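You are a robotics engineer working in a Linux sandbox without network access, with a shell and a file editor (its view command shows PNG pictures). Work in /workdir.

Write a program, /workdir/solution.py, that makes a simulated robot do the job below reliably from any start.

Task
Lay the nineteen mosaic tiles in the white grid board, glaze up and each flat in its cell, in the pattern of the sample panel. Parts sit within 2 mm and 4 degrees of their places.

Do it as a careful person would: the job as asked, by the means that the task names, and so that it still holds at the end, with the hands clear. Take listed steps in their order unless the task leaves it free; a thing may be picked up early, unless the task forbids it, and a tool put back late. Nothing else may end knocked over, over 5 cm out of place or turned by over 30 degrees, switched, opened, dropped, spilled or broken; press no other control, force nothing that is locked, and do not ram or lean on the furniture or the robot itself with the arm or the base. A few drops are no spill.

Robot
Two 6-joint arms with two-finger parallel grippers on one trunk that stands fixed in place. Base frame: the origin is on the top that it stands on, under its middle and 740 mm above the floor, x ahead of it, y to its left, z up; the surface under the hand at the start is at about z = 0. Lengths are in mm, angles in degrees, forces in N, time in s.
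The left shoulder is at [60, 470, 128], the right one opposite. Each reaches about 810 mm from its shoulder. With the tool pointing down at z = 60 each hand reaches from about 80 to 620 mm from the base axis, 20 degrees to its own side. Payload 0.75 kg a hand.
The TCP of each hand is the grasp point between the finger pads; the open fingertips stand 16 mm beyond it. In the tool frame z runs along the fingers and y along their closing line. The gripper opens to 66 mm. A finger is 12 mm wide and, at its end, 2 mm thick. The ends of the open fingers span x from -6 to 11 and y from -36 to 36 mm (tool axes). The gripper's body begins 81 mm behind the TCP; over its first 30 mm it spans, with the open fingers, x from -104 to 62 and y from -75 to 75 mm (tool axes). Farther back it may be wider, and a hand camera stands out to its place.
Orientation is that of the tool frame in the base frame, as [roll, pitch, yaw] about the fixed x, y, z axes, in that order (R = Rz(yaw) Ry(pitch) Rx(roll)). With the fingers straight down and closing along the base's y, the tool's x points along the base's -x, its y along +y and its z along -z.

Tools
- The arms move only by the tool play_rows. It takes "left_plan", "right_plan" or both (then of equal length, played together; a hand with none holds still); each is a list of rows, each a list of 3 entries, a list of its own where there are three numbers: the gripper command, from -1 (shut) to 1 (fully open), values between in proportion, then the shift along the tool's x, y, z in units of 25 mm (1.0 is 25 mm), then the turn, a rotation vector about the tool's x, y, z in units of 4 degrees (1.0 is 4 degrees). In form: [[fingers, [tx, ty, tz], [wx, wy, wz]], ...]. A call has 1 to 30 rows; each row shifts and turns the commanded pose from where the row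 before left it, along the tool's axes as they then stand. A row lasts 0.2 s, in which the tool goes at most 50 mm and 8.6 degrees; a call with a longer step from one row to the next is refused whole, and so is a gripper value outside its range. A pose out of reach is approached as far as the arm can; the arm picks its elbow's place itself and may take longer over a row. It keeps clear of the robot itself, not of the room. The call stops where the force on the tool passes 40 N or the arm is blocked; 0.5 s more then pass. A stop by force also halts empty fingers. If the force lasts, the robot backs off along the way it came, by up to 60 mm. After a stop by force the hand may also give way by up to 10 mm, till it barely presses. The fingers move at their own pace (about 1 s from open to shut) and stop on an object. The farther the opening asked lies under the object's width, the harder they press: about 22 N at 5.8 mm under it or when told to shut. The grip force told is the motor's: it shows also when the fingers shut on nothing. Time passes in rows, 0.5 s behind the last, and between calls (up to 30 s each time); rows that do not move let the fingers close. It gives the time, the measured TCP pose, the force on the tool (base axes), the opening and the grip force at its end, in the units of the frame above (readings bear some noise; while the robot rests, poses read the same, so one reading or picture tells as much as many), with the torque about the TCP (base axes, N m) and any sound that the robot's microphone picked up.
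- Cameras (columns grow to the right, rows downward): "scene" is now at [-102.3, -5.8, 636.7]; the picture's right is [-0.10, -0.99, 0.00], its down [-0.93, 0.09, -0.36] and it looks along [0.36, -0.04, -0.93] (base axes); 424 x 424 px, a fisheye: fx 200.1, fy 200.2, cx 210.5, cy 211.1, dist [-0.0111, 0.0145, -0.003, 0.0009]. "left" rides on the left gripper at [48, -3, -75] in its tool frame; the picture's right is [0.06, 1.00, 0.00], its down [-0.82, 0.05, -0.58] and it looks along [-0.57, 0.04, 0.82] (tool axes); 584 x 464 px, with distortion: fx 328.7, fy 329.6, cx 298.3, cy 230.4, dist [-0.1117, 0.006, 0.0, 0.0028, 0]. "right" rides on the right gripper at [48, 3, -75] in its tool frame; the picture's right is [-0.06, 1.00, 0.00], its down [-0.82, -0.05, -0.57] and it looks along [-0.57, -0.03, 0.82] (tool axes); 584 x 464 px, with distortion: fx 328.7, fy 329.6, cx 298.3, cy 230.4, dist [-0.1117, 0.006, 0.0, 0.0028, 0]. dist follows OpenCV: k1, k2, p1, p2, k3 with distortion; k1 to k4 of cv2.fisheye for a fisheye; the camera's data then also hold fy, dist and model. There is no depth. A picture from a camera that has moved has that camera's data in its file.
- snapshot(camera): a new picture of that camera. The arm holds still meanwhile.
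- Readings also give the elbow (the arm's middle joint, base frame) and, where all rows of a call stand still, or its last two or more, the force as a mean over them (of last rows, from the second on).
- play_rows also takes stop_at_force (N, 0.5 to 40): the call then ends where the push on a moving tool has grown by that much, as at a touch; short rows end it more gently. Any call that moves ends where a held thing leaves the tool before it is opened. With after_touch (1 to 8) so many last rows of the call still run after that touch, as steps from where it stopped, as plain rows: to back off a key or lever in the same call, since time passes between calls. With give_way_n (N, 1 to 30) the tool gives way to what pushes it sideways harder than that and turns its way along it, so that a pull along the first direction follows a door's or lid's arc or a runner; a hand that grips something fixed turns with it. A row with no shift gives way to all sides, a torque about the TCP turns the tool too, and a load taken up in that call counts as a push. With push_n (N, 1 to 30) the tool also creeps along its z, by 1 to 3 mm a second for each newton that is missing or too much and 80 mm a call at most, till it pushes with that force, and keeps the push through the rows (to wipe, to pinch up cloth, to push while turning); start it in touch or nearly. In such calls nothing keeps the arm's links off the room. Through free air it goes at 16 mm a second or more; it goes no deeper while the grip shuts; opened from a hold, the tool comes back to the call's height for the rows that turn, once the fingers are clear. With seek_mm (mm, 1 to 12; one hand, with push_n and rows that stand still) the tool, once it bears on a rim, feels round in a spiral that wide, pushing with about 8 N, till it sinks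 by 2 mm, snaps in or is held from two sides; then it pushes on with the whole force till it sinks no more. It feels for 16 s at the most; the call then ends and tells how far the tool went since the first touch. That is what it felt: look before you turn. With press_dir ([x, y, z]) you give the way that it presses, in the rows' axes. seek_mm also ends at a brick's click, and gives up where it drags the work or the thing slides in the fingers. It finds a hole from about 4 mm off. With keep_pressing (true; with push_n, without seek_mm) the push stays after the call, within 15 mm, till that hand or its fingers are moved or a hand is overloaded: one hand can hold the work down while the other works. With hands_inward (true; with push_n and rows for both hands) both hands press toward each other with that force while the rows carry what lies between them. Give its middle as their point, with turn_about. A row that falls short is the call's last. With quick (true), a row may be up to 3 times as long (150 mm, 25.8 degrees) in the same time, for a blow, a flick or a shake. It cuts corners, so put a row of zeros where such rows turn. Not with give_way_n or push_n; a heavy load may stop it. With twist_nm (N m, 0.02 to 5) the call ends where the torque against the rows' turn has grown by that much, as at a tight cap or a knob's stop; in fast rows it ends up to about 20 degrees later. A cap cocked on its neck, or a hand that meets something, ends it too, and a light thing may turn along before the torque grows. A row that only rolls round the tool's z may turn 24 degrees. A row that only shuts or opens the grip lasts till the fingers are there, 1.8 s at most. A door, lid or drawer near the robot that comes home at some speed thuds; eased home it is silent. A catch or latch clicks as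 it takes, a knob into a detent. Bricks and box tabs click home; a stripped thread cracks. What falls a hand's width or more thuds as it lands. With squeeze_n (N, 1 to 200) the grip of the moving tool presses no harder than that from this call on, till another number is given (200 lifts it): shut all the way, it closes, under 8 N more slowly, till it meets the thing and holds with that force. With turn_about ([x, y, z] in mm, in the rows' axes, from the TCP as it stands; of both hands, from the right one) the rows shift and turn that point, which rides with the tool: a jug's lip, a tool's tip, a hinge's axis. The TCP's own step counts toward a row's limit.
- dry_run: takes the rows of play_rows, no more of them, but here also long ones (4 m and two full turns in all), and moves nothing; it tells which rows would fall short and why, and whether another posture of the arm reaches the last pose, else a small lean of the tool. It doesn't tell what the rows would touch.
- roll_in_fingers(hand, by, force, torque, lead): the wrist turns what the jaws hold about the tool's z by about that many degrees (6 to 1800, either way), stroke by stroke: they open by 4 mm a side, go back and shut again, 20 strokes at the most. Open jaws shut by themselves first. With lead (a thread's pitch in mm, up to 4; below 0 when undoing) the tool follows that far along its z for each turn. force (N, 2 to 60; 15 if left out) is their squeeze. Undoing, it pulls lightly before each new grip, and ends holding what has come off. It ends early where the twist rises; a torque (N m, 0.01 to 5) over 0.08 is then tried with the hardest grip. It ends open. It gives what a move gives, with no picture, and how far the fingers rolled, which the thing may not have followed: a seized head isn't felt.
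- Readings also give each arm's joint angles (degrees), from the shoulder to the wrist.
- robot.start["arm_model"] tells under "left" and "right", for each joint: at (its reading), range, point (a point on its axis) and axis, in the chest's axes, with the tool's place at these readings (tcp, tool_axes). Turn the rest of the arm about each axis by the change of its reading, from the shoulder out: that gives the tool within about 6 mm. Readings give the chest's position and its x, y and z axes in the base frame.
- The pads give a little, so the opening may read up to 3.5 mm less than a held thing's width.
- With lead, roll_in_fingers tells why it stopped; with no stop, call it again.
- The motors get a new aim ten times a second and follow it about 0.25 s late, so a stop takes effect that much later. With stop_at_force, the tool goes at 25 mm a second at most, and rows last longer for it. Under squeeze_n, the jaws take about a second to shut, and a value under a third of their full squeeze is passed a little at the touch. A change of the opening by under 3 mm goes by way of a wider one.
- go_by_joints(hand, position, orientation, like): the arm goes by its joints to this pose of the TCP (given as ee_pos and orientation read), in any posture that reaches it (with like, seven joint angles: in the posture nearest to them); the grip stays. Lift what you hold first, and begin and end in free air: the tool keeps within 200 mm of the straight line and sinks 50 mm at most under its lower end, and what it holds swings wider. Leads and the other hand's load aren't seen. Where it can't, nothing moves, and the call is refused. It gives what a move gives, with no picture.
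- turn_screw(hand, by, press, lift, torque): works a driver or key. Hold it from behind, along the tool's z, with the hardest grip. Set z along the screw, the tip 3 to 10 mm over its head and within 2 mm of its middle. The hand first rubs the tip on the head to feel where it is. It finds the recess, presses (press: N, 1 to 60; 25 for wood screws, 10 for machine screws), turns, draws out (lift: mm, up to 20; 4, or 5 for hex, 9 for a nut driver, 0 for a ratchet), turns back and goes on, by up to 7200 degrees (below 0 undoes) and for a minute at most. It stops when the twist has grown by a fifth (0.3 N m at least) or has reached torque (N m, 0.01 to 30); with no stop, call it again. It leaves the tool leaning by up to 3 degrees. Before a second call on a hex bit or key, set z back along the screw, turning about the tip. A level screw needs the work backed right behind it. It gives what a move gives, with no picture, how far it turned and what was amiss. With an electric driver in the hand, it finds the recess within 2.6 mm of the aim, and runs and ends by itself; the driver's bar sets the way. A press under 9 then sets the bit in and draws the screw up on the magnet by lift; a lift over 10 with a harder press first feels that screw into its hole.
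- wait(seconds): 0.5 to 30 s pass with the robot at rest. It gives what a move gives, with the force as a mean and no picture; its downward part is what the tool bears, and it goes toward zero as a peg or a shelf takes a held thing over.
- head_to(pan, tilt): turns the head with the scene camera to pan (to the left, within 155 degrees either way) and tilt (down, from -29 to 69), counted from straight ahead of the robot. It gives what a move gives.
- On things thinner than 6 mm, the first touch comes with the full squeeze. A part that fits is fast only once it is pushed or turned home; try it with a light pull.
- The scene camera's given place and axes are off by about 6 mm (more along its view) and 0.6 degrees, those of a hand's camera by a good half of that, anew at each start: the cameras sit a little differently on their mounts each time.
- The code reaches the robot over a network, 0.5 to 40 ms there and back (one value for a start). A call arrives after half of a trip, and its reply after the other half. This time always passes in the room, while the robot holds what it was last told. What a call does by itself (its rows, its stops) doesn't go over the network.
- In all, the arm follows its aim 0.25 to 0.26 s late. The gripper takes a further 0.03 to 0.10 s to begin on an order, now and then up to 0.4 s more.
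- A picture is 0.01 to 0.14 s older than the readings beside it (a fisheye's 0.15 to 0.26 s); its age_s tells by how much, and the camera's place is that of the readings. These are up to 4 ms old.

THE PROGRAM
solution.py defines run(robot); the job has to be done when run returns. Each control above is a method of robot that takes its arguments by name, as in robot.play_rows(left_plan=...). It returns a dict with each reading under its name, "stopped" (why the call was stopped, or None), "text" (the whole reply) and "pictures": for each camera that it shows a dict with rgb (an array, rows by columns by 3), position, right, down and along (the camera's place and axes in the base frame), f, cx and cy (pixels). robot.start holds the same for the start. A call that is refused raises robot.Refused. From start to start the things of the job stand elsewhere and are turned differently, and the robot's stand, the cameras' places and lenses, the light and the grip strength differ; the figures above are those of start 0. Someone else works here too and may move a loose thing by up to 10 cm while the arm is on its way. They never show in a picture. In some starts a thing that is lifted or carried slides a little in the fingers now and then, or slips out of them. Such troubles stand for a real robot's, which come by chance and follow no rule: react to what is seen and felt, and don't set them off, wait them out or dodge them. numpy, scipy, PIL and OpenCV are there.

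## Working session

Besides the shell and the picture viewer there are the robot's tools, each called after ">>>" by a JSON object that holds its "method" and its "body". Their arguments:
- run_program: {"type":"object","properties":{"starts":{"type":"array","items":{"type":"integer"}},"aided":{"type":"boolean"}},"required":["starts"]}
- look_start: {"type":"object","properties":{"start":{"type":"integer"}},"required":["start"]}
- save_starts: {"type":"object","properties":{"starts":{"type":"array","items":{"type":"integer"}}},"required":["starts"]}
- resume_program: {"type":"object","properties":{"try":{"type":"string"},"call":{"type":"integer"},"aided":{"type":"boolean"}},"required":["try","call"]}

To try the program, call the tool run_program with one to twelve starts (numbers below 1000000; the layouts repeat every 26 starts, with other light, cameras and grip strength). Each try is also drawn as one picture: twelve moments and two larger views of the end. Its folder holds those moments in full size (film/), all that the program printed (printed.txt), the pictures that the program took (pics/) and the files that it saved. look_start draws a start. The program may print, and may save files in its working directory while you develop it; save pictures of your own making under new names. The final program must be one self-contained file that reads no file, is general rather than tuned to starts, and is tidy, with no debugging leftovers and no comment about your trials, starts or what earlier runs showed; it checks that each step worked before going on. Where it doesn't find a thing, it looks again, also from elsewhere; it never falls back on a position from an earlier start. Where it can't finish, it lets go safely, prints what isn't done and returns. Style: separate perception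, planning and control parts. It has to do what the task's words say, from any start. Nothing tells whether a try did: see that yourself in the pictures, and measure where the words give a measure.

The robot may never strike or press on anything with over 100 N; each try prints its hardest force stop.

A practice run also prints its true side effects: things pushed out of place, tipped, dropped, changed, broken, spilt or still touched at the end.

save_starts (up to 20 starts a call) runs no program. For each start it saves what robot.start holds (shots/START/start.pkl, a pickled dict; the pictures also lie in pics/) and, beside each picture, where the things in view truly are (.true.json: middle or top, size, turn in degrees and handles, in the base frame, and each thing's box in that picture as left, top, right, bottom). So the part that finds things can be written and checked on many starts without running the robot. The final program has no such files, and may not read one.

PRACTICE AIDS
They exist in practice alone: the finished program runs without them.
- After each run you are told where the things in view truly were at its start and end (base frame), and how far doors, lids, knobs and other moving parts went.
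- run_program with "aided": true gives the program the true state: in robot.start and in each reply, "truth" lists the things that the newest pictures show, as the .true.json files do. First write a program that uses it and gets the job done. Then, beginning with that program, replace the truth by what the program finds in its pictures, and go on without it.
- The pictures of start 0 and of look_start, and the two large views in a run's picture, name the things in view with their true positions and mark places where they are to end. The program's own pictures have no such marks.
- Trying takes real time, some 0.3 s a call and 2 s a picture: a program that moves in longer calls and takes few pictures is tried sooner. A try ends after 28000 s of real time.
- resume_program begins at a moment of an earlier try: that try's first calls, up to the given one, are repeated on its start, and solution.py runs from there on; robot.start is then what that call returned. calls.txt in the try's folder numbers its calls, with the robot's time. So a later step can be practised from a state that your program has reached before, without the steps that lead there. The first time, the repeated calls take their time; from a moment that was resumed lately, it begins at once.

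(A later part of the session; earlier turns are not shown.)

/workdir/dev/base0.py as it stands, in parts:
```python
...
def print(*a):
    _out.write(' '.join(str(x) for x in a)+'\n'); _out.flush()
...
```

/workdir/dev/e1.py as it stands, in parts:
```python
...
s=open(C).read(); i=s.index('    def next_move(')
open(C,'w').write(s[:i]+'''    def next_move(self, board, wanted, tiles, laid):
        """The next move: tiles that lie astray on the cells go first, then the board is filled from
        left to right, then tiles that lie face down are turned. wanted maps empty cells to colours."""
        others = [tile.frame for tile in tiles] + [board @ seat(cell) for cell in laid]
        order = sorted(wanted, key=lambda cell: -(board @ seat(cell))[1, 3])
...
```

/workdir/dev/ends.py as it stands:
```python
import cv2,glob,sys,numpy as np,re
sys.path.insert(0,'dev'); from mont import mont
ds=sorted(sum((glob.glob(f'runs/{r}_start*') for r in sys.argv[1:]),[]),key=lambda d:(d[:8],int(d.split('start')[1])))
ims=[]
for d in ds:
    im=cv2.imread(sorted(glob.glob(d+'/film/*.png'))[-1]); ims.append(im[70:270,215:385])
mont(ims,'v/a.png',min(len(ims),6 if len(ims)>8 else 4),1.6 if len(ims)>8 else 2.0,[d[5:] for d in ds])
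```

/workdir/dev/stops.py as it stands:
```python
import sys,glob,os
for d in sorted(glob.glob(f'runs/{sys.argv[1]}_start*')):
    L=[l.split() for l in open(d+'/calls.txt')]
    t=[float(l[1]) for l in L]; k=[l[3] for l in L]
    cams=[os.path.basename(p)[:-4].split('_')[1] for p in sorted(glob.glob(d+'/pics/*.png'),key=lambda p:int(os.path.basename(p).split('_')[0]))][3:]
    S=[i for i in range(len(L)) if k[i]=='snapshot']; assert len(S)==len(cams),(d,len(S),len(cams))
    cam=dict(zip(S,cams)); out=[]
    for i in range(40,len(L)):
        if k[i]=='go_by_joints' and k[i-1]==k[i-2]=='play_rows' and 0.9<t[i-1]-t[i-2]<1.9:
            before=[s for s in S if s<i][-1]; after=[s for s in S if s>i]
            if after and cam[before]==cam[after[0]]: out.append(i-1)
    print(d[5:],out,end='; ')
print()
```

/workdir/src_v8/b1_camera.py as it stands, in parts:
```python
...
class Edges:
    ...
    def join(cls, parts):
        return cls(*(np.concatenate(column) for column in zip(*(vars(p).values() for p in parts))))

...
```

View /workdir/v/a.png

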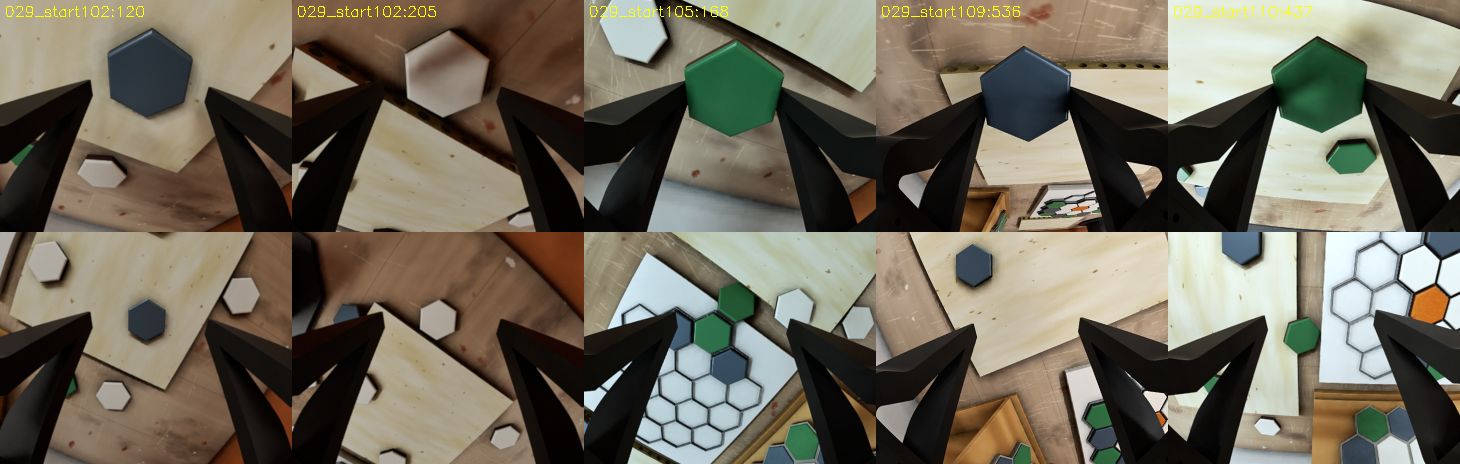

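>>> {"method": "run_program", "body": {"starts": [113,114,115,116,117,118,119,120,121,122,123,124]}}

```text
start 113: the program ran to its end; ended at 1161 s after 708 calls; force stops 0; side effects: none; picture: runs/030_start113/film.png
truly, at the start (base frame, mm): grid board middle [363.0, 96.0, 10.0], turned -90.0 degrees; mosaic tile middle [222.0, -164.0, 5.0], turned -13.0 degrees; mosaic tile middle [512.0, 548.0, 17.0], turned 127.0 degrees; mosaic tile middle [471.0, 333.0, 20.0], turned 86.0 degrees; mosaic tile middle [188.0, -336.0, 5.0], turned 159.0 degrees; mosaic tile middle [256.0, 601.0, 5.0], turned -109.0 degrees; mosaic tile middle [285.0, 416.0, 20.0], turned -84.0 degrees; mosaic tile middle [574.0, -338.0, 20.0], turned 6.0 degrees; mosaic tile middle [327.0, -141.0, 20.0], turned 66.0 degrees; mosaic tile middle [202.0, 409.0, 5.0], turned -4.0 degrees; mosaic tile middle [397.0, -301.0, 20.0], turned -157.0 degrees; mosaic tile middle [366.0, 315.0, 20.0], turned -39.0 degrees; mosaic tile middle [350.0, -403.0, 5.0], turned -126.0 degrees; mosaic tile middle [441.0, -402.0, 5.0], turned 162.0 degrees; mosaic tile middle [441.0, -168.0, 20.0], turned 8.0 degrees; mosaic tile middle [258.0, 488.0, 20.0], turned -81.0 degrees
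truly, at the end (base frame, mm): grid board middle [363.0, 96.0, 10.0], turned -90.0 degrees; mosaic tile middle [267.0, 152.0, 21.0], turned 90.0 degrees; mosaic tile middle [459.0, 97.0, 21.0], turned 90.0 degrees; mosaic tile middle [459.0, 151.0, 21.0], turned 150.0 degrees; mosaic tile middle [315.0, 14.0, 21.0], turned 90.0 degrees; mosaic tile middle [363.0, 152.0, 21.0], turned -90.0 degrees; mosaic tile middle [315.0, 124.0, 21.0], turned -30.0 degrees; mosaic tile middle [267.0, 97.0, 21.0], turned -30.0 degrees; mosaic tile middle [267.0, 41.0, 21.0], turned -149.0 degrees; mosaic tile middle [363.0, 42.0, 21.0], turned -30.0 degrees; mosaic tile middle [363.0, 96.0, 21.0], turned 151.0 degrees; mosaic tile middle [411.0, 69.0, 21.0], turned -30.0 degrees; mosaic tile middle [459.0, 41.0, 21.0], turned 30.0 degrees; mosaic tile middle [411.0, 13.0, 21.0], turned -90.0 degrees; mosaic tile middle [315.0, 69.0, 21.0], turned -30.0 degrees; mosaic tile middle [411.0, 123.0, 21.0], turned -150.0 degrees
All 19 tiles lie flat in their cells.

start 114: the program ran to its end; ended at 1028 s after 636 calls; force stops 0; side effects: none; picture: runs/030_start114/film.png
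truly, at the start (base frame, mm): grid board middle [344.0, 101.0, 10.0], turned -90.0 degrees; mosaic tile middle [245.0, -317.0, 20.0], turned -53.0 degrees; mosaic tile middle [554.0, 416.0, 5.0], turned -161.0 degrees; mosaic tile middle [291.0, 603.0, 5.0], turned -108.0 degrees; mosaic tile middle [349.0, -106.0, 20.0], turned 22.0 degrees; mosaic tile middle [370.0, 418.0, 20.0], turned -88.0 degrees; mosaic tile middle [405.0, 296.0, 20.0], turned -92.0 degrees; mosaic tile middle [204.0, -196.0, 5.0], turned -173.0 degrees; mosaic tile middle [424.0, -359.0, 20.0], turned 3.0 degrees; mosaic tile middle [188.0, 520.0, 5.0], turned 10.0 degrees; mosaic tile middle [540.0, -220.0, 20.0], turned 130.0 degrees; mosaic tile middle [186.0, 376.0, 5.0], turned -48.0 degrees; mosaic tile middle [312.0, -411.0, 5.0], turned 88.0 degrees; mosaic tile middle [563.0, -314.0, 20.0], turned 1.0 degrees; mosaic tile middle [370.0, -224.0, 20.0], turned 17.0 degrees; mosaic tile middle [394.0, 506.0, 20.0], turned 58.0 degrees
truly, at the end (base frame, mm): grid board middle [344.0, 101.0, 10.0], turned -90.0 degrees; mosaic tile middle [439.0, 46.0, 21.0], turned 90.0 degrees; mosaic tile middle [296.0, 184.0, 21.0], turned 90.0 degrees; mosaic tile middle [344.0, 211.0, 21.0], turned -30.0 degrees; mosaic tile middle [392.0, 19.0, 21.0], turned 150.0 degrees; mosaic tile middle [391.0, 130.0, 21.0], turned -150.0 degrees; mosaic tile middle [295.0, 129.0, 21.0], turned -150.0 degrees; mosaic tile middle [248.0, 102.0, 21.0], turned 90.0 degrees; mosaic tile middle [248.0, 46.0, 21.0], turned 90.0 degrees; mosaic tile middle [343.0, 47.0, 21.0], turned -150.0 degrees; mosaic tile middle [343.0, 102.0, 21.0], turned 90.0 degrees; mosaic tile middle [391.0, 74.0, 21.0],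 turned -150.0 degrees; mosaic tile middle [343.0, -8.0, 21.0], turned 90.0 degrees; mosaic tile middle [296.0, 18.0, 21.0], turned 30.0 degrees; mosaic tile middle [296.0, 74.0, 21.0], turned -30.0 degrees; mosaic tile middle [344.0, 156.0, 21.0], turned -30.0 degrees
All 19 tiles lie flat in their cells.

start 115: the program ran to its end; ended at 970 s after 651 calls; force stops 0; side effects: none; picture: runs/030_start115/film.png
truly, at the start (base frame, mm): grid board middle [363.0, -4.0, 10.0], turned -90.0 degrees; mosaic tile middle [378.0, -505.0, 5.0], turned -163.0 degrees; mosaic tile middle [560.0, 334.0, 5.0], turned 147.0 degrees; mosaic tile middle [412.0, -232.0, 20.0], turned 35.0 degrees; mosaic tile middle [515.0, 438.0, 16.0], turned 88.0 degrees; mosaic tile middle [246.0, 230.0, 20.0], turned 151.0 degrees; mosaic tile middle [443.0, -329.0, 20.0], turned 158.0 degrees; mosaic tile middle [550.0, -307.0, 20.0], turned -73.0 degrees; mosaic tile middle [270.0, 487.0, 5.0], turned -145.0 degrees; mosaic tile middle [552.0, -397.0, 20.0], turned -13.0 degrees; mosaic tile middle [368.0, 215.0, 20.0], turned -84.0 degrees; mosaic tile middle [191.0, -397.0, 5.0], turned 40.0 degrees; mosaic tile middle [461.0, -475.0, 15.0], turned 5.0 degrees; mosaic tile middle [587.0, -215.0, 20.0], turned 93.0 degrees; mosaic tile middle [203.0, -297.0, 5.0], turned -65.0 degrees; mosaic tile middle [185.0, 349.0, 5.0], turned 55.0 degrees
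truly, at the end (base frame, mm): grid board middle [363.0, -4.0, 10.0], turned -90.0 degrees; mosaic tile middle [267.0, -59.0, 21.0], turned 150.0 degrees; mosaic tile middle [411.0, 79.0, 21.0], turned -30.0 degrees; mosaic tile middle [363.0, 106.0, 21.0], turned 150.0 degrees; mosaic tile middle [268.0, -4.0, 21.0], turned 150.0 degrees; mosaic tile middle [411.0, -32.0, 21.0], turned 31.0 degrees; mosaic tile middle [315.0, 24.0, 21.0], turned 30.0 degrees; mosaic tile middle [315.0, -87.0, 21.0], turned -150.0 degrees; mosaic tile middle [459.0, -59.0, 21.0], turned -90.0 degrees; mosaic tile middle [363.0, 51.0, 21.0], turned -150.0 degrees; mosaic tile middle [364.0, -4.0, 21.0], turned -30.0 degrees; mosaic tile middle [315.0, -31.0, 21.0], turned -29.0 degrees; mosaic tile middle [363.0, -115.0, 21.0], turned 30.0 degrees; mosaic tile middle [410.0, -87.0, 21.0], turned -30.0 degrees; mosaic tile middle [363.0, -58.0, 21.0], turned -150.0 degrees; mosaic tile middle [410.0, 24.0, 21.0], turned -150.0 degrees
All 19 tiles lie flat in their cells.

start 116: the program ran to its end; ended at 2456 s after 1298 calls; force stops 0; side effects: none; picture: runs/030_start116/film.png
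truly, at the start (base frame, mm): grid board middle [333.0, 99.0, 10.0], turned -95.0 degrees; mosaic tile middle [405.0, -411.0, 5.0], turned 88.0 degrees; mosaic tile middle [483.0, 475.0, 20.0], turned -169.0 degrees; mosaic tile middle [395.0, 332.0, 20.0], turned 162.0 degrees; mosaic tile middle [258.0, -304.0, 20.0], turned 93.0 degrees; mosaic tile middle [304.0, 600.0, 5.0], turned 121.0 degrees; mosaic tile middle [395.0, 502.0, 20.0], turned 47.0 degrees; mosaic tile middle [601.0, -182.0, 14.0], turned 167.0 degrees; mosaic tile middle [330.0, -391.0, 16.0], turned -176.0 degrees; mosaic tile middle [192.0, 317.0, 5.0], turned -1.0 degrees; mosaic tile middle [481.0, -152.0, 20.0], turned -39.0 degrees; mosaic tile middle [524.0, 564.0, 13.0], turned -26.0 degrees; mosaic tile middle [243.0, -388.0, 15.0], turned -101.0 degrees; mosaic tile middle [438.0, -337.0, 20.0], turned -99.0 degrees; mosaic tile middle [384.0, -161.0, 20.0], turned -55.0 degrees; mosaic tile middle [406.0, 592.0, 5.0], turned 40.0 degrees
truly, at the end (base frame, mm): grid board middle [333.0, 99.0, 10.0], turned -95.0 degrees; mosaic tile middle [323.0, -12.0, 21.0], turned 145.0 degrees; mosaic tile middle [293.0, 185.0, 21.0], turned -155.0 degrees; mosaic tile middle [343.0, 208.0, 21.0], turned -95.0 degrees; mosaic tile middle [429.0, 90.0, 21.0], turned -155.0 degrees; mosaic tile middle [339.0, 154.0, 21.0], turned 144.0 degrees; mosaic tile middle [383.0, 122.0, 21.0], turned -35.0 degrees; mosaic tile middle [374.0, 12.0, 21.0], turned -155.0 degrees; mosaic tile middle [423.0, 35.0, 21.0], turned -35.0 degrees; mosaic tile middle [283.0, 76.0, 21.0], turned 25.0 degrees; mosaic tile middle [333.0, 99.0, 21.0], turned 84.0 degrees; mosaic tile middle [378.0, 67.0,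 21.0], turned 25.0 degrees; mosaic tile middle [233.0, 52.0, 21.0], turned 24.0 degrees; mosaic tile middle [278.0, 21.0, 21.0], turned 85.0 degrees; mosaic tile middle [328.0, 44.0, 21.0], turned -35.0 degrees; mosaic tile middle [287.0, 131.0, 21.0], turned -35.0 degrees
All 19 tiles lie flat in their cells.

start 117: the program ran to its end; ended at 984 s after 632 calls; force stops 0; side effects: none; picture: runs/030_start117/film.png
truly, at the start (base frame, mm): grid board middle [336.0, 92.0, 10.0], turned -92.0 degrees; mosaic tile middle [441.0, -389.0, 16.0], turned -53.0 degrees; mosaic tile middle [192.0, -296.0, 5.0], turned -53.0 degrees; mosaic tile middle [208.0, 348.0, 13.0], turned -96.0 degrees; mosaic tile middle [283.0, 331.0, 20.0], turned -93.0 degrees; mosaic tile middle [402.0, -123.0, 20.0], turned -38.0 degrees; mosaic tile middle [594.0, -250.0, 20.0], turned 134.0 degrees; mosaic tile middle [191.0, 506.0, 5.0], turned 150.0 degrees; mosaic tile middle [627.0, -168.0, 20.0], turned 91.0 degrees; mosaic tile middle [299.0, -115.0, 20.0], turned 93.0 degrees; mosaic tile middle [227.0, -391.0, 5.0], turned -92.0 degrees; mosaic tile middle [503.0, -248.0, 20.0], turned -99.0 degrees; mosaic tile middle [411.0, -275.0, 20.0], turned 39.0 degrees; mosaic tile middle [561.0, -363.0, 20.0], turned -49.0 degrees; firing batt middle [458.0, -245.0, 8.0], turned -94.0 degrees; sample panel middle [627.0, 85.0, 157.0], turned -91.0 degrees
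truly, at the end (base frame, mm): grid board middle [336.0, 92.0, 10.0], turned -92.0 degrees; mosaic tile middle [333.0, -18.0, 21.0], turned -32.0 degrees; mosaic tile middle [387.0, 174.0, 21.0], turned -33.0 degrees; mosaic tile middle [243.0, 151.0, 21.0], turned -32.0 degrees; mosaic tile middle [285.0, 11.0, 21.0], turned -32.0 degrees; mosaic tile middle [385.0, 119.0, 21.0], turned -152.0 degrees; mosaic tile middle [289.0, 122.0, 21.0], turned 149.0 degrees; mosaic tile middle [241.0, 96.0, 21.0], turned 88.0 degrees; mosaic tile middle [430.0, 34.0, 21.0], turned -152.0 degrees; mosaic tile middle [335.0, 38.0, 21.0], turned 28.0 degrees; mosaic tile middle [336.0, 93.0, 21.0], turned 148.0 degrees; mosaic tile middle [339.0, 148.0, 21.0], turned 28.0 degrees; mosaic tile middle [434.0, 144.0, 21.0], turned -32.0 degrees; mosaic tile middle [381.0, 7.0, 21.0], turned -152.0 degrees; mosaic tile middle [383.0, 64.0, 21.0], turned -152.0 degrees; mosaic tile middle [287.0, 67.0, 21.0], turned -92.0 degrees
All 19 tiles lie flat in their cells.

start 118: the program ran to its end; ended at 1034 s after 640 calls; force stops 0; side effects: none; picture: runs/030_start118/film.png
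truly, at the start (base frame, mm): grid board middle [359.0, 89.0, 10.0], turned -93.0 degrees; mosaic tile middle [228.0, -314.0, 17.0], turned -171.0 degrees; mosaic tile middle [503.0, -382.0, 14.0], turned -108.0 degrees; mosaic tile middle [228.0, 300.0, 18.0], turned 100.0 degrees; mosaic tile middle [292.0, -389.0, 5.0], turned -95.0 degrees; mosaic tile middle [433.0, -165.0, 20.0], turned -111.0 degrees; mosaic tile middle [199.0, 545.0, 5.0], turned -38.0 degrees; mosaic tile middle [534.0, -188.0, 20.0], turned 105.0 degrees; mosaic tile middle [325.0, -138.0, 20.0], turned 159.0 degrees; mosaic tile middle [517.0, -291.0, 20.0], turned 71.0 degrees; mosaic tile middle [637.0, -121.0, 5.0], turned -92.0 degrees; mosaic tile middle [409.0, -297.0, 20.0], turned -92.0 degrees; mosaic tile middle [476.0, 302.0, 20.0], turned -31.0 degrees; mosaic tile middle [406.0, -405.0, 5.0], turned -53.0 degrees; firing batt middle [413.0, -226.0, 8.0], turned -90.0 degrees; sample panel middle [629.0, 97.0, 157.0], turned -89.0 degrees
truly, at the end (base frame, mm): grid board middle [359.0, 89.0, 10.0], turned -93.0 degrees; mosaic tile middle [352.0, -21.0, 21.0], turned -33.0 degrees; mosaic tile middle [411.0, 169.0, 21.0], turned 87.0 degrees; mosaic tile middle [267.0, 150.0, 21.0], turned 146.0 degrees; mosaic tile middle [454.0, 83.0, 21.0], turned 27.0 degrees; mosaic tile middle [362.0, 144.0, 21.0], turned 26.0 degrees; mosaic tile middle [309.0, 64.0, 21.0], turned 27.0 degrees; mosaic tile middle [401.0, 3.0, 21.0], turned -153.0 degrees; mosaic tile middle [260.0, 40.0, 21.0], turned -33.0 degrees; mosaic tile middle [404.0, 58.0, 21.0], turned -154.0 degrees; mosaic tile middle [358.0, 90.0, 21.0], turned 87.0 degrees; mosaic tile middle [312.0, 120.0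, 21.0], turned 87.0 degrees; mosaic tile middle [458.0, 138.0, 21.0], turned 147.0 degrees; mosaic tile middle [263.0, 94.0, 21.0], turned -153.0 degrees; mosaic tile middle [355.0, 35.0, 21.0], turned -153.0 degrees; mosaic tile middle [408.0, 114.0, 21.0], turned 86.0 degrees
All 19 tiles lie flat in their cells.

start 119: the program ran to its end; ended at 997 s after 635 calls; force stops 0; side effects: none; picture: runs/030_start119/film.png
truly, at the start (base frame, mm): grid board middle [357.0, 101.0, 10.0], turned -91.0 degrees; mosaic tile middle [245.0, -344.0, 20.0], turned 135.0 degrees; mosaic tile middle [457.0, 344.0, 20.0], turned 102.0 degrees; mosaic tile middle [558.0, 359.0, 5.0], turned -101.0 degrees; mosaic tile middle [394.0, -124.0, 20.0], turned -145.0 degrees; mosaic tile middle [481.0, 601.0, 5.0], turned 96.0 degrees; mosaic tile middle [186.0, 344.0, 5.0], turned -103.0 degrees; mosaic tile middle [187.0, -101.0, 5.0], turned -84.0 degrees; mosaic tile middle [460.0, -231.0, 20.0], turned 137.0 degrees; mosaic tile middle [483.0, 503.0, 20.0], turned 52.0 degrees; mosaic tile middle [509.0, -144.0, 20.0], turned -173.0 degrees; mosaic tile middle [221.0, 517.0, 15.0], turned -120.0 degrees; mosaic tile middle [334.0, -405.0, 5.0], turned 110.0 degrees; mosaic tile middle [509.0, -318.0, 20.0], turned -2.0 degrees; mosaic tile middle [565.0, -228.0, 20.0], turned 18.0 degrees; mosaic tile middle [337.0, 567.0, 15.0], turned -2.0 degrees
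truly, at the end (base frame, mm): grid board middle [357.0, 101.0, 10.0], turned -91.0 degrees; mosaic tile middle [261.0, 47.0, 21.0], turned -90.0 degrees; mosaic tile middle [406.0, 183.0, 21.0], turned -91.0 degrees; mosaic tile middle [261.0, 157.0, 21.0], turned 29.0 degrees; mosaic tile middle [452.0, 100.0, 21.0], turned -151.0 degrees; mosaic tile middle [357.0, 157.0, 21.0], turned 90.0 degrees; mosaic tile middle [309.0, 74.0, 21.0], turned -91.0 degrees; mosaic tile middle [261.0, 103.0, 21.0], turned 90.0 degrees; mosaic tile middle [453.0, 156.0, 21.0], turned 29.0 degrees; mosaic tile middle [309.0, 130.0, 21.0], turned 29.0 degrees; mosaic tile middle [356.0, 102.0, 21.0], turned 149.0 degrees; mosaic tile middle [403.0, 73.0, 21.0], turned 89.0 degrees; mosaic tile middle [452.0, 45.0, 21.0], turned -90.0 degrees; mosaic tile middle [403.0, 18.0, 21.0], turned -91.0 degrees; mosaic tile middle [356.0, 46.0, 21.0], turned -31.0 degrees; mosaic tile middle [405.0, 128.0, 21.0], turned 29.0 degrees
All 19 tiles lie flat in their cells.

start 120: the program ran to its end; ended at 1000 s after 632 calls; force stops 0; side effects: none; picture: runs/030_start120/film.png
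truly, at the start (base frame, mm): grid board middle [308.0, 77.0, 10.0], turned -6.0 degrees; mosaic tile middle [196.0, -384.0, 16.0], turned 44.0 degrees; mosaic tile middle [484.0, 530.0, 20.0], turned -106.0 degrees; mosaic tile middle [567.0, 360.0, 5.0], turned 134.0 degrees; mosaic tile middle [225.0, -299.0, 20.0], turned -78.0 degrees; mosaic tile middle [302.0, 593.0, 5.0], turned -138.0 degrees; mosaic tile middle [191.0, 389.0, 5.0], turned 58.0 degrees; mosaic tile middle [407.0, -429.0, 5.0], turned 176.0 degrees; mosaic tile middle [409.0, -262.0, 20.0], turned 27.0 degrees; mosaic tile middle [458.0, 447.0, 20.0], turned 162.0 degrees; mosaic tile middle [382.0, -154.0, 20.0], turned 26.0 degrees; mosaic tile middle [283.0, 505.0, 20.0], turned -91.0 degrees; mosaic tile middle [188.0, -206.0, 20.0], turned 130.0 degrees; mosaic tile middle [396.0, -349.0, 20.0], turned -161.0 degrees; mosaic tile middle [502.0, -247.0, 20.0], turned 141.0 degrees; mosaic tile middle [448.0, 319.0, 20.0], turned -19.0 degrees
truly, at the end (base frame, mm): grid board middle [308.0, 77.0, 10.0], turned -6.0 degrees; mosaic tile middle [353.0, -24.0, 21.0], turned -126.0 degrees; mosaic tile middle [319.0, 172.0, 21.0], turned -6.0 degrees; mosaic tile middle [374.0, 166.0, 21.0], turned -6.0 degrees; mosaic tile middle [220.0, 38.0, 21.0], turned -66.0 degrees; mosaic tile middle [286.0, 128.0, 21.0], turned -66.0 degrees; mosaic tile middle [276.0, 32.0, 21.0], turned 54.0 degrees; mosaic tile middle [298.0, -18.0, 21.0], turned -126.0 degrees; mosaic tile middle [418.0, 64.0, 21.0], turned -66.0 degrees; mosaic tile middle [253.0, 82.0, 21.0], turned 114.0 degrees; mosaic tile middle [308.0, 77.0, 21.0], turned 174.0 degrees; mosaic tile middle [340.0, 121.0, 21.0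], turned -7.0 degrees; mosaic tile middle [198.0, 88.0, 21.0], turned -66.0 degrees; mosaic tile middle [385.0, 21.0, 21.0], turned 174.0 degrees; mosaic tile middle [331.0, 27.0, 21.0], turned 174.0 degrees; mosaic tile middle [363.0, 71.0, 21.0], turned -66.0 degrees
All 19 tiles lie flat in their cells.

start 121: the program ran to its end; ended at 985 s after 624 calls; force stops 0; side effects: none; picture: runs/030_start121/film.png
truly, at the start (base frame, mm): grid board middle [257.0, 111.0, 10.0], turned 5.0 degrees; mosaic tile middle [193.0, -346.0, 20.0], turned -114.0 degrees; mosaic tile middle [225.0, 336.0, 20.0], turned -176.0 degrees; mosaic tile middle [319.0, -263.0, 20.0], turned -75.0 degrees; mosaic tile middle [290.0, 596.0, 5.0], turned -176.0 degrees; mosaic tile middle [139.0, 326.0, 5.0], turned -90.0 degrees; mosaic tile middle [350.0, -402.0, 5.0], turned 59.0 degrees; mosaic tile middle [531.0, -279.0, 20.0], turned 165.0 degrees; mosaic tile middle [519.0, -111.0, 20.0], turned -46.0 degrees; mosaic tile middle [213.0, -97.0, 20.0], turned 20.0 degrees; mosaic tile middle [410.0, -305.0, 20.0], turned -96.0 degrees; mosaic tile middle [418.0, -171.0, 20.0], turned -37.0 degrees; mosaic tile middle [524.0, 385.0, 5.0], turned 98.0 degrees; mosaic tile middle [193.0, -205.0, 20.0], turned -171.0 degrees; mosaic tile middle [217.0, 417.0, 20.0], turned -15.0 degrees; mosaic tile middle [323.0, -147.0, 20.0], turned 149.0 degrees
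truly, at the end (base frame, mm): grid board middle [257.0, 111.0, 10.0], turned 5.0 degrees; mosaic tile middle [209.0, 11.0, 21.0], turned 5.0 degrees; mosaic tile middle [336.0, 165.0, 21.0], turned -176.0 degrees; mosaic tile middle [304.0, 210.0, 21.0], turned -176.0 degrees; mosaic tile middle [344.0, 69.0, 21.0], turned 125.0 degrees; mosaic tile middle [281.0, 160.0, 21.0], turned -115.0 degrees; mosaic tile middle [289.0, 65.0, 21.0], turned -115.0 degrees; mosaic tile middle [265.0, 15.0, 21.0], turned 4.0 degrees; mosaic tile middle [320.0, 20.0, 21.0], turned 4.0 degrees; mosaic tile middle [226.0, 156.0, 21.0], turned -116.0 degrees; mosaic tile middle [258.0, 111.0, 21.0], turned -115.0 degrees; mosaic tile middle [312.0, 115.0, 21.0], turned 65.0 degrees; mosaic tile middle [367.0, 119.0, 21.0], turned -116.0 degrees; mosaic tile middle [179.0, 56.0, 21.0], turned 65.0 degrees; mosaic tile middle [233.0, 61.0, 21.0], turned 65.0 degrees; mosaic tile middle [203.0, 107.0, 21.0], turned -115.0 degrees
All 19 tiles lie flat in their cells.

start 122: the program ran to its end; ended at 1015 s after 674 calls; force stops 0; side effects: none; picture: runs/030_start122/film.png
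truly, at the start (base frame, mm): grid board middle [363.0, 46.0, 10.0], turned -90.0 degrees; mosaic tile middle [354.0, -455.0, 5.0], turned 113.0 degrees; mosaic tile middle [457.0, 489.0, 20.0], turned 115.0 degrees; mosaic tile middle [236.0, 268.0, 20.0], turned 43.0 degrees; mosaic tile middle [371.0, -178.0, 20.0], turned -26.0 degrees; mosaic tile middle [274.0, 536.0, 5.0], turned 107.0 degrees; mosaic tile middle [361.0, 364.0, 20.0], turned -96.0 degrees; mosaic tile middle [193.0, -331.0, 5.0], turned -3.0 degrees; mosaic tile middle [242.0, -447.0, 5.0], turned -100.0 degrees; mosaic tile middle [184.0, 415.0, 5.0], turned 90.0 degrees; mosaic tile middle [452.0, -431.0, 14.0], turned -121.0 degrees; mosaic tile middle [479.0, 360.0, 20.0], turned 19.0 degrees; mosaic tile middle [193.0, -158.0, 5.0], turned -140.0 degrees; mosaic tile middle [544.0, -347.0, 20.0], turned -143.0 degrees; mosaic tile middle [267.0, -350.0, 20.0], turned 171.0 degrees; mosaic tile middle [565.0, 324.0, 5.0], turned 19.0 degrees
truly, at the end (base frame, mm): grid board middle [363.0, 46.0, 10.0], turned -90.0 degrees; mosaic tile middle [267.0, -9.0, 21.0], turned -150.0 degrees; mosaic tile middle [411.0, 129.0, 21.0], turned 31.0 degrees; mosaic tile middle [459.0, 101.0, 21.0], turned 30.0 degrees; mosaic tile middle [459.0, 46.0, 21.0], turned -150.0 degrees; mosaic tile middle [363.0, 102.0, 21.0], turned 150.0 degrees; mosaic tile middle [410.0, 74.0, 21.0], turned -150.0 degrees; mosaic tile middle [315.0, -37.0, 21.0], turned -31.0 degrees; mosaic tile middle [363.0, -64.0, 21.0], turned -150.0 degrees; mosaic tile middle [363.0, -8.0, 21.0], turned 30.0 degrees; mosaic tile middle [363.0, 46.0, 21.0], turned -89.0 degrees; mosaic tile middle [315.0, 73.0, 21.0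], turned -90.0 degrees; mosaic tile middle [267.0, 102.0, 21.0], turned 91.0 degrees; mosaic tile middle [411.0, -37.0, 21.0], turned -30.0 degrees; mosaic tile middle [315.0, 19.0, 21.0], turned -149.0 degrees; mosaic tile middle [411.0, 19.0, 21.0], turned 90.0 degrees
All 19 tiles lie flat in their cells.

start 123: the program ran to its end; ended at 1006 s after 640 calls; force stops 0; side effects: none; picture: runs/030_start123/film.png
truly, at the start (base frame, mm): grid board middle [363.0, 46.0, 10.0], turned -90.0 degrees; mosaic tile middle [366.0, -270.0, 20.0], turned -104.0 degrees; mosaic tile middle [537.0, 501.0, 5.0], turned 2.0 degrees; mosaic tile middle [421.0, 346.0, 20.0], turned -44.0 degrees; mosaic tile middle [587.0, -334.0, 20.0], turned -94.0 degrees; mosaic tile middle [410.0, 533.0, 5.0], turned -99.0 degrees; mosaic tile middle [316.0, 316.0, 20.0], turned -64.0 degrees; mosaic tile middle [189.0, -261.0, 5.0], turned -153.0 degrees; mosaic tile middle [501.0, -445.0, 5.0], turned -50.0 degrees; mosaic tile middle [267.0, 547.0, 5.0], turned 66.0 degrees; mosaic tile middle [605.0, -236.0, 15.0], turned 106.0 degrees; mosaic tile middle [581.0, 321.0, 5.0], turned -149.0 degrees; mosaic tile middle [211.0, -156.0, 13.0], turned 96.0 degrees; mosaic tile middle [283.0, -461.0, 5.0], turned 17.0 degrees; mosaic tile middle [620.0, -153.0, 5.0], turned 177.0 degrees; mosaic tile middle [399.0, 449.0, 20.0], turned -12.0 degrees
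truly, at the end (base frame, mm): grid board middle [363.0, 46.0, 10.0], turned -90.0 degrees; mosaic tile middle [267.0, -10.0, 21.0], turned -90.0 degrees; mosaic tile middle [315.0, 129.0, 21.0], turned 29.0 degrees; mosaic tile middle [363.0, 157.0, 21.0], turned -150.0 degrees; mosaic tile middle [459.0, 46.0, 21.0], turned 30.0 degrees; mosaic tile middle [315.0, 74.0, 21.0], turned -90.0 degrees; mosaic tile middle [411.0, 19.0, 21.0], turned -90.0 degrees; mosaic tile middle [315.0, -36.0, 21.0], turned 150.0 degrees; mosaic tile middle [363.0, -65.0, 21.0], turned -150.0 degrees; mosaic tile middle [364.0, 101.0, 21.0], turned 30.0 degrees; mosaic tile middle [363.0, 46.0, 21.0], turned 150.0 degrees; mosaic tile middle [315.0, 19.0, 21.0], turned 90.0 degrees; mosaic tile middle [459.0, 101.0, 21.0], turned -150.0 degrees; mosaic tile middle [411.0, -37.0, 21.0], turned -150.0 degrees; mosaic tile middle [363.0, -9.0, 21.0], turned -150.0 degrees; mosaic tile middle [410.0, 74.0, 21.0], turned -30.0 degrees
All 19 tiles lie flat in their cells.

start 124: the program ran to its end; ended at 1050 s after 677 calls; force stops 0; side effects: none; picture: runs/030_start124/film.png
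truly, at the start (base frame, mm): grid board middle [253.0, 114.0, 10.0], turned 175.0 degrees; mosaic tile middle [273.0, -286.0, 20.0], turned -94.0 degrees; mosaic tile middle [540.0, 384.0, 5.0], turned -89.0 degrees; mosaic tile middle [459.0, 379.0, 20.0], turned -17.0 degrees; mosaic tile middle [231.0, -130.0, 19.0], turned -102.0 degrees; mosaic tile middle [553.0, 525.0, 5.0], turned 6.0 degrees; mosaic tile middle [334.0, 337.0, 20.0], turned 121.0 degrees; mosaic tile middle [375.0, -285.0, 20.0], turned -8.0 degrees; mosaic tile middle [273.0, -400.0, 5.0], turned -178.0 degrees; mosaic tile middle [207.0, 561.0, 5.0], turned -96.0 degrees; mosaic tile middle [565.0, -218.0, 20.0], turned 175.0 degrees; mosaic tile middle [331.0, 604.0, 5.0], turned -170.0 degrees; mosaic tile middle [204.0, -211.0, 5.0], turned 179.0 degrees; mosaic tile middle [453.0, -345.0, 20.0], turned 177.0 degrees; mosaic tile middle [487.0, -247.0, 20.0], turned -67.0 degrees; mosaic tile middle [241.0, 474.0, 20.0], turned 121.0 degrees
truly, at the end (base frame, mm): grid board middle [253.0, 114.0, 10.0], turned 175.0 degrees; mosaic tile middle [189.0, 24.0, 21.0], turned -66.0 degrees; mosaic tile middle [263.0, 210.0, 21.0], turned 175.0 degrees; mosaic tile middle [207.0, 214.0, 21.0], turned -5.0 degrees; mosaic tile middle [340.0, 155.0, 21.0], turned 175.0 degrees; mosaic tile middle [285.0, 159.0, 21.0], turned -125.0 degrees; mosaic tile middle [307.0, 109.0, 21.0], turned 55.0 degrees; mosaic tile middle [331.0, 59.0, 21.0], turned 55.0 degrees; mosaic tile middle [298.0, 14.0, 21.0], turned -65.0 degrees; mosaic tile middle [220.0, 69.0, 21.0], turned 175.0 degrees; mosaic tile middle [252.0, 114.0, 21.0], turned -125.0 degrees; mosaic tile middle [230.0, 165.0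, 21.0], turned -126.0 degrees; mosaic tile middle [363.0, 104.0, 21.0], turned -65.0 degrees; mosaic tile middle [244.0, 19.0, 21.0], turned 175.0 degrees; mosaic tile middle [276.0, 65.0, 21.0], turned 115.0 degrees; mosaic tile middle [198.0, 119.0, 21.0], turned 54.0 degrees
All 19 tiles lie flat in their cells.
```

```bash
cd /workdir; python3 dev/stops.py 030; rm -f v/a.png; python3 dev/ends.py 030; python3 - <<'E'
import glob,os
d='runs/030_start116'
L=[l.split() for l in open(d+'/calls.txt')]
k=[l[3] for l in L]
cams=[os.path.basename(p)[:-4].split('_')[1][0].upper() for p in sorted(glob.glob(d+'/pics/*.png'),key=lambda p:int(os.path.basename(p).split('_')[0]))][3:]
it=iter(cams); s=''.join(next(it) if x=='snapshot' else {'play_rows':'.','go_by_joints':'j','head_to':'h'}[x] for x in k)
for i in range(0,len(s),100): print(i,L[i][1],s[i:i+100])
E
```

```text
030_start113 []; 030_start114 []; 030_start115 [449, 509]; 030_start116 []; 030_start117 []; 030_start118 [368]; 030_start119 []; 030_start120 []; 030_start121 []; 030_start122 [107, 245, 309]; 030_start123 []; 030_start124 []; 
0 1.3 jjhS.R..R.R.R.R..R.j.L..L.L..L.L.L..jhS.L.L.L.j.R.R.R.R.R.R.R.R.R.j.L.L.L.L.L.L.L.L..L.L.L.L....L.L.
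100 221.8 .L....L.L.L.L....L.L...L....L.L.L.L....L..L..L....L.L.L.L.L....L.L....L....L.L.L.L....L.L..L....L.L.
200 353.4 j.R.R...........R.j.L.L....L..L..L....L.L.L.L......L.L..L....L.L.L.L....L.L.....L....L.L.j.R.R....R.
300 503.7 R..R.....j.L.L.j.R.R....R.R.....R.....j.L.L.j..R.R....R.R...R.....j.L.L.L.L......L.L..L....L.L.L.L..
400 668.7 ....L.L.......L....L.L.j.R.R......R.R....R....R.R.R.R.R.R.R.R.j.L.L.L.L.L.L.L.j.R.R.R.R.R.j.L.L.L.jh
500 846.5 S.L.L.L.L.j.R.R.R.R.R.R.R.R.j.L.L.L.j.R.R.R.R.R.R.j.L.L.L.L.L..L.L.L.L.j.R.R..R.jhS.L.L.L.L.j.R.R.R.
600 1061.0 R.R.R.R.R.R.R.R.R..R..R.R.R.R.j.L.L.L.L.L.L.L.L.L.jhS.L.L.L.L.j.R.R.R.R.R.R.R.R.R.R.j.L.L.L.L.L.L.L.
700 1274.7 L..L.L.L.L.j.R.R.R.R.R.R.R.R.R.R..R..R..R.j.L.L.L..L.L.L.L.jhS.L.L.L.L.L.j.R.R.R.R.R.R..R.R..R..R.R.
800 1515.3 R.R.R.R.R.R.R.j.L.L.L.L.L.L.L.L.L.L.jhS.L.L.L.L.j.R.R.R.R.R.R.R.R.R.R.j.L.L.L.L.L..L.L.L.L.j.R.R.R.R
900 1729.4 .R.R.jhS.R.R.R.R.R..R.R.R.R..R.j.L.j.R..R.R....R.R.......R..R....R.R.R.R....R..R...R....R.R.R.R....R
1000 1904.4 .R...R....R..R..R.R.....R.R.......R....R.R.R.R.R.R.R.j.L.L.L.L.L.L.L.L.L.L.L.L.j.R.R..R.R.R.jhS.L.L.
1100 2091.1 L.L.L.j.R.R.R.R.R.R.R..R...R.R.R.R.R.R.R.R.R.j.L.L.L.L.L..L..L.L.j.R.R.R.jhS.L.L.L.L.j.R.R.R.R......
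1200 2306.6 R.R.....R....R..R.R.R.R.R.R.R.R.R.R.R.j.L.L.L.L.L.L.L.L.L.L.L.L.L.L.L.L.L.L.L.L.L.L.L.L.L.L.L.L..j
```

View /workdir/v/a.png

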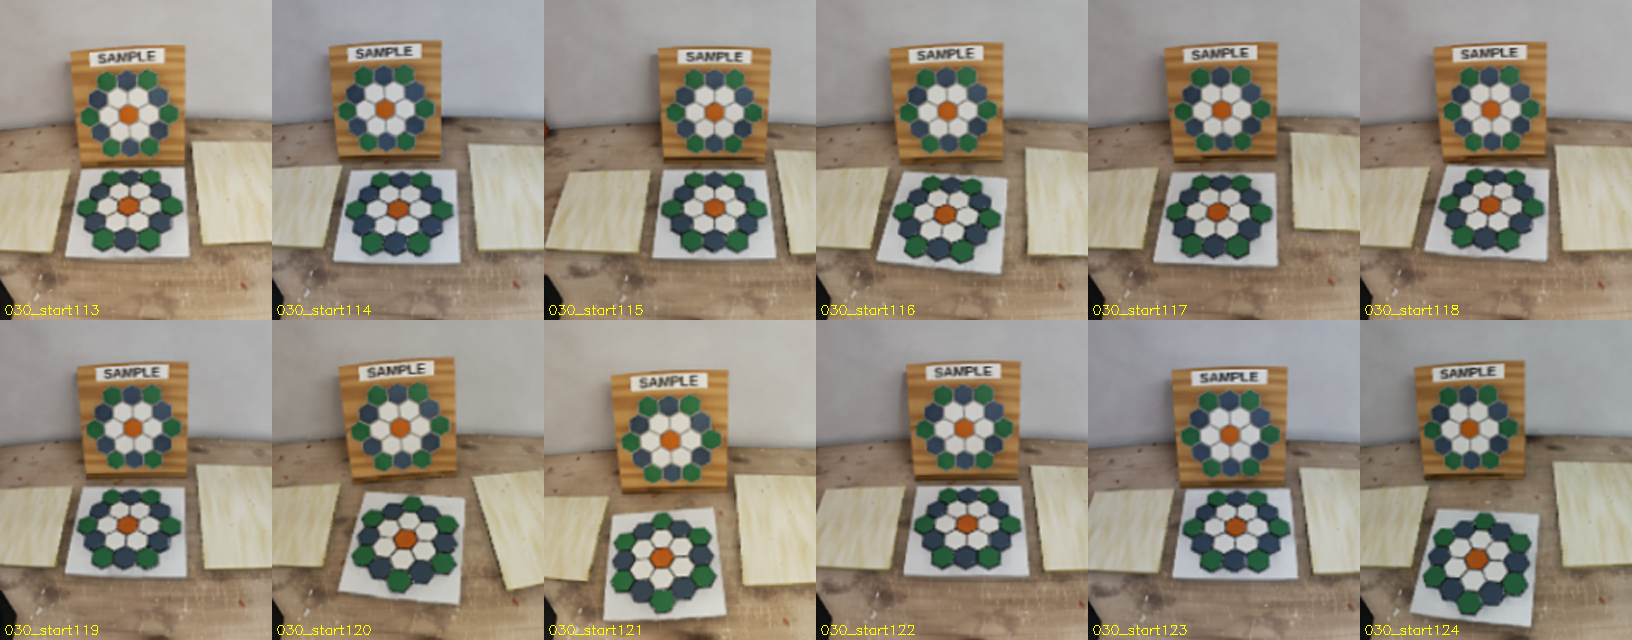

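```bash
cd /workdir && cat > dev/callshow.py <<'E'
import sys,glob,os,cv2,numpy as np
d='runs/'+sys.argv[1]; sc=float(sys.argv[2]); cols=int(sys.argv[3])
k=[l.split()[3] for l in open(d+'/calls.txt')]
P=sorted(glob.glob(d+'/pics/*.png'),key=lambda p:int(os.path.basename(p).split('_')[0]))[3:]
S=[i for i in range(len(k)) if k[i]=='snapshot']; ims=[]
for a in sys.argv[4:]:
    lo,hi=(map(int,a.split('-')) if '-' in a else (int(a),int(a)))
    for s,p in zip(S,P):
        if lo<=s<=hi:
            im=cv2.resize(cv2.imread(p),(int(584*sc),int(464*sc)),interpolation=cv2.INTER_AREA)
            cv2.putText(im,f'{s} {os.path.basename(p)[:-4]}',(3,13),0,0.45,(0,0,255),1); ims.append(im)
while len(ims)%cols: ims.append(ims[0]*0)
cv2.imwrite('v/a.png',np.vstack([np.hstack(ims[i:i+cols]) for i in range(0,len(ims),cols)]))
E
rm -f v/a.png; python3 dev/callshow.py 030_start116 0.45 6 424-462 500
```

```text
(no output)
```

View /workdir/v/a.png

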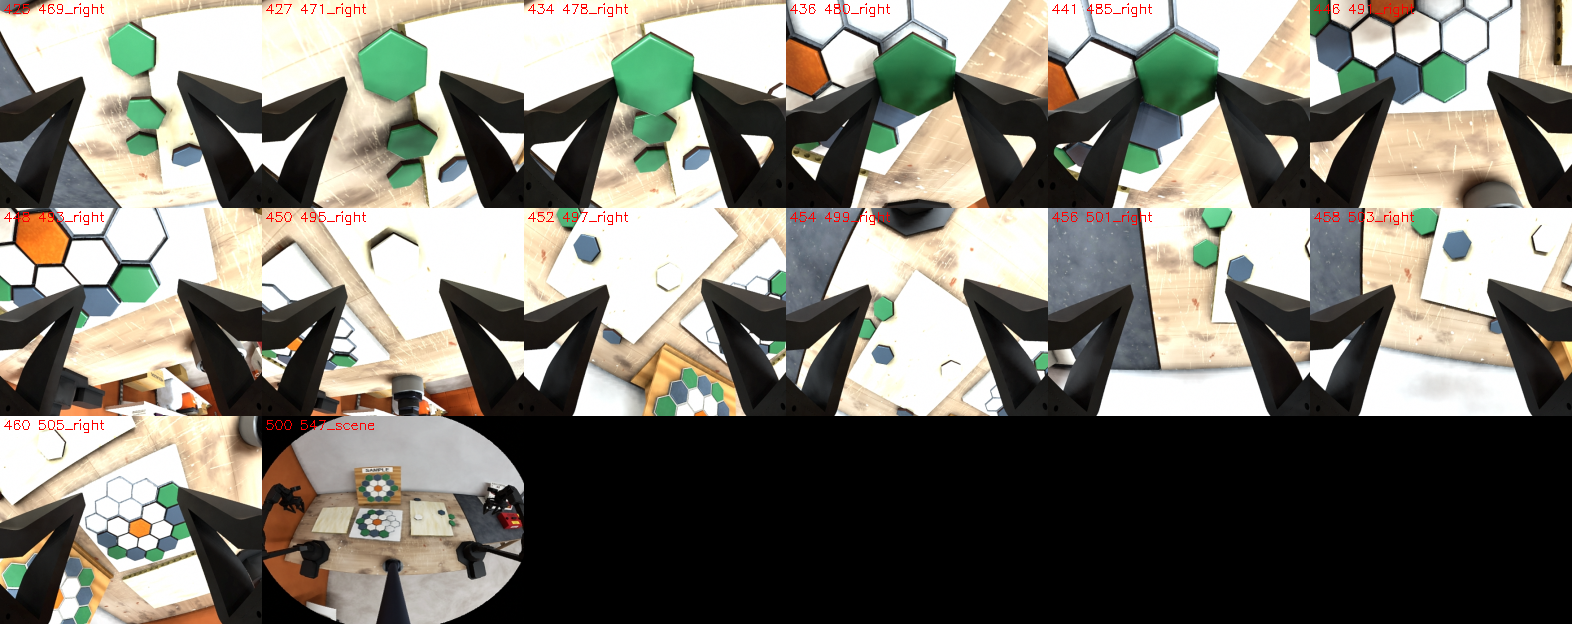

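```bash
cd /workdir && python3 - <<'E'
import glob,os,cv2,numpy as np
out=[]
for d in sorted(glob.glob('runs/02[05789]_start*')+glob.glob('runs/030_start*')):
    for side in ('left','right'):
        P=sorted(glob.glob(f'{d}/pics/*_{side}.png'))[1::6]
        if len(P)<3: continue
        out.append((np.mean([(cv2.imread(p).min(2)>247).mean() for p in P]),d[5:],side,sum(1 for _ in open(d+'/calls.txt'))))
out.sort(reverse=True)
print(len(out)); 
for o in out[:14]: print('%.3f %s %s %d'%o)
print(np.percentile([o[0] for o in out],[25,50,75,90]))
E
rm -f v/a.png; python3 dev/callshow.py 030_start116 0.45 6 450 452 1186-1202
```

```text
122
0.264 030_start116 right 1298
0.033 020_start55 right 668
0.019 028_start100 right 673
0.007 025_start68 left 730
0.007 020_start57 left 639
0.003 020_start55 left 668
0.003 029_start110 right 685
0.003 029_start102 right 686
0.002 029_start109 right 671
0.002 025_start73 right 657
0.002 028_start90 left 649
0.002 029_start108 left 646
0.001 028_start92 right 630
0.001 029_start103 left 657
[0.00000000e+00 0.00000000e+00 6.06586195e-05 1.46219841e-03]
```

View /workdir/v/a.png

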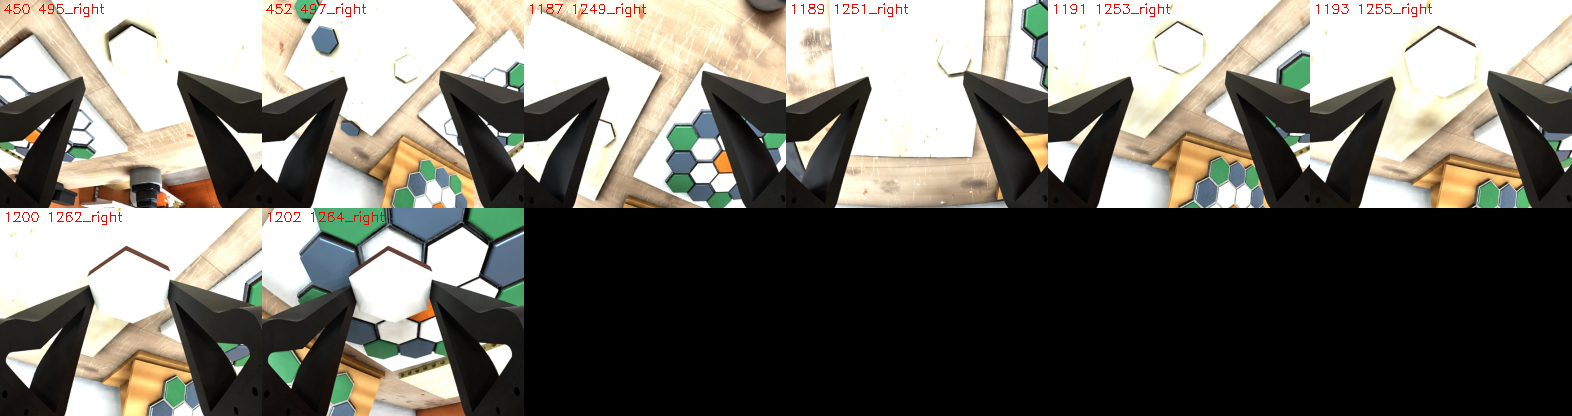

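>>> {"method": "save_starts", "body": {"starts": [200,201,202,203,204,205,206,207,208,209,210,211,212,213,214,215,216,217,218,219]}}

```text
shots/200: start.pkl, pics/000_scene.true.json, pics/000_right.true.json, pics/000_left.true.json
shots/201: start.pkl, pics/000_scene.true.json, pics/000_right.true.json, pics/000_left.true.json
shots/202: start.pkl, pics/000_scene.true.json, pics/000_right.true.json, pics/000_left.true.json
shots/203: start.pkl, pics/000_scene.true.json, pics/000_right.true.json, pics/000_left.true.json
shots/204: start.pkl, pics/000_scene.true.json, pics/000_right.true.json, pics/000_left.true.json
shots/205: start.pkl, pics/000_scene.true.json, pics/000_right.true.json, pics/000_left.true.json
shots/206: start.pkl, pics/000_scene.true.json, pics/000_right.true.json, pics/000_left.true.json
shots/207: start.pkl, pics/000_scene.true.json, pics/000_right.true.json, pics/000_left.true.json
shots/208: start.pkl, pics/000_scene.true.json, pics/000_right.true.json, pics/000_left.true.json
shots/209: start.pkl, pics/000_scene.true.json, pics/000_right.true.json, pics/000_left.true.json
shots/210: start.pkl, pics/000_scene.true.json, pics/000_right.true.json, pics/000_left.true.json
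shots/211: start.pkl, pics/000_scene.true.json, pics/000_right.true.json, pics/000_left.true.json
shots/212: start.pkl, pics/000_scene.true.json, pics/000_right.true.json, pics/000_left.true.json
shots/213: start.pkl, pics/000_scene.true.json, pics/000_right.true.json, pics/000_left.true.json
shots/214: start.pkl, pics/000_scene.true.json, pics/000_right.true.json, pics/000_left.true.json
shots/215: start.pkl, pics/000_scene.true.json, pics/000_right.true.json, pics/000_left.true.json
shots/216: start.pkl, pics/000_scene.true.json, pics/000_right.true.json, pics/000_left.true.json
shots/217: start.pkl, pics/000_scene.true.json, pics/000_right.true.json, pics/000_left.true.json
shots/218: start.pkl, pics/000_scene.true.json, pics/000_right.true.json, pics/000_left.true.json
shots/219: start.pkl, pics/000_scene.true.json, pics/000_right.true.json, pics/000_left.true.json
```

```bash
cd /workdir && python3 - <<'E'
import cv2,numpy as np
a=cv2.imread('runs/030_start116/pics/000_right.png').astype(float); b=cv2.imread('runs/028_start90/pics/000_right.png').astype(float)
q=[5,15,25,40,50,60,75,90,97]
for c in range(3): print(np.percentile(a[...,c],q),np.percentile(b[...,c],q))
E
grep -n "def cast\|cast" src/*.py | head -20
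```

```text
[ 18.  30.  59. 132. 169. 205. 254. 255. 255.] [ 11.  18.  40.  94. 112. 149. 201. 214. 220.]
[ 21.  31.  64. 131. 198. 235. 254. 255. 255.] [ 15.  21.  45.  94. 137. 179. 215. 227. 237.]
[ 24.  32.  66. 111. 216. 252. 255. 255. 255.] [ 19.  26.  51.  92. 152. 205. 225. 241. 248.]
src/b1_camera.py:8:    """A picture with its lens and the pose of its camera; cast is the camera's tint on white things."""
src/b1_camera.py:10:    def __init__(self, picture, cast=1.0):
src/b1_camera.py:11:        self.rgb = np.ascontiguousarray(np.divide(picture["rgb"], cast), dtype=np.float32)
src/b1_camera.py:97:        rows = [np.broadcast_to(a, (count, 3)) for a in (inner, inner if outer is None else outer, along, outward)]
src/b1_camera.py:98:        return cls(*rows, np.broadcast_to(kind, count), np.broadcast_to(tint, (count, 3)),
src/b1_camera.py:99:                   np.broadcast_to(label, count), np.broadcast_to(slack, count))
src/d_control.py:27:        self.cast = np.ones(3)
src/d_control.py:52:        view = View(self.robot.snapshot(camera=self.side)["pictures"][self.side], self.cast)
src/e_task.py:146:            white = arm.cast * np.median(whites, 0)
src/e_task.py:147:            arm.cast = white / white.mean()
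```

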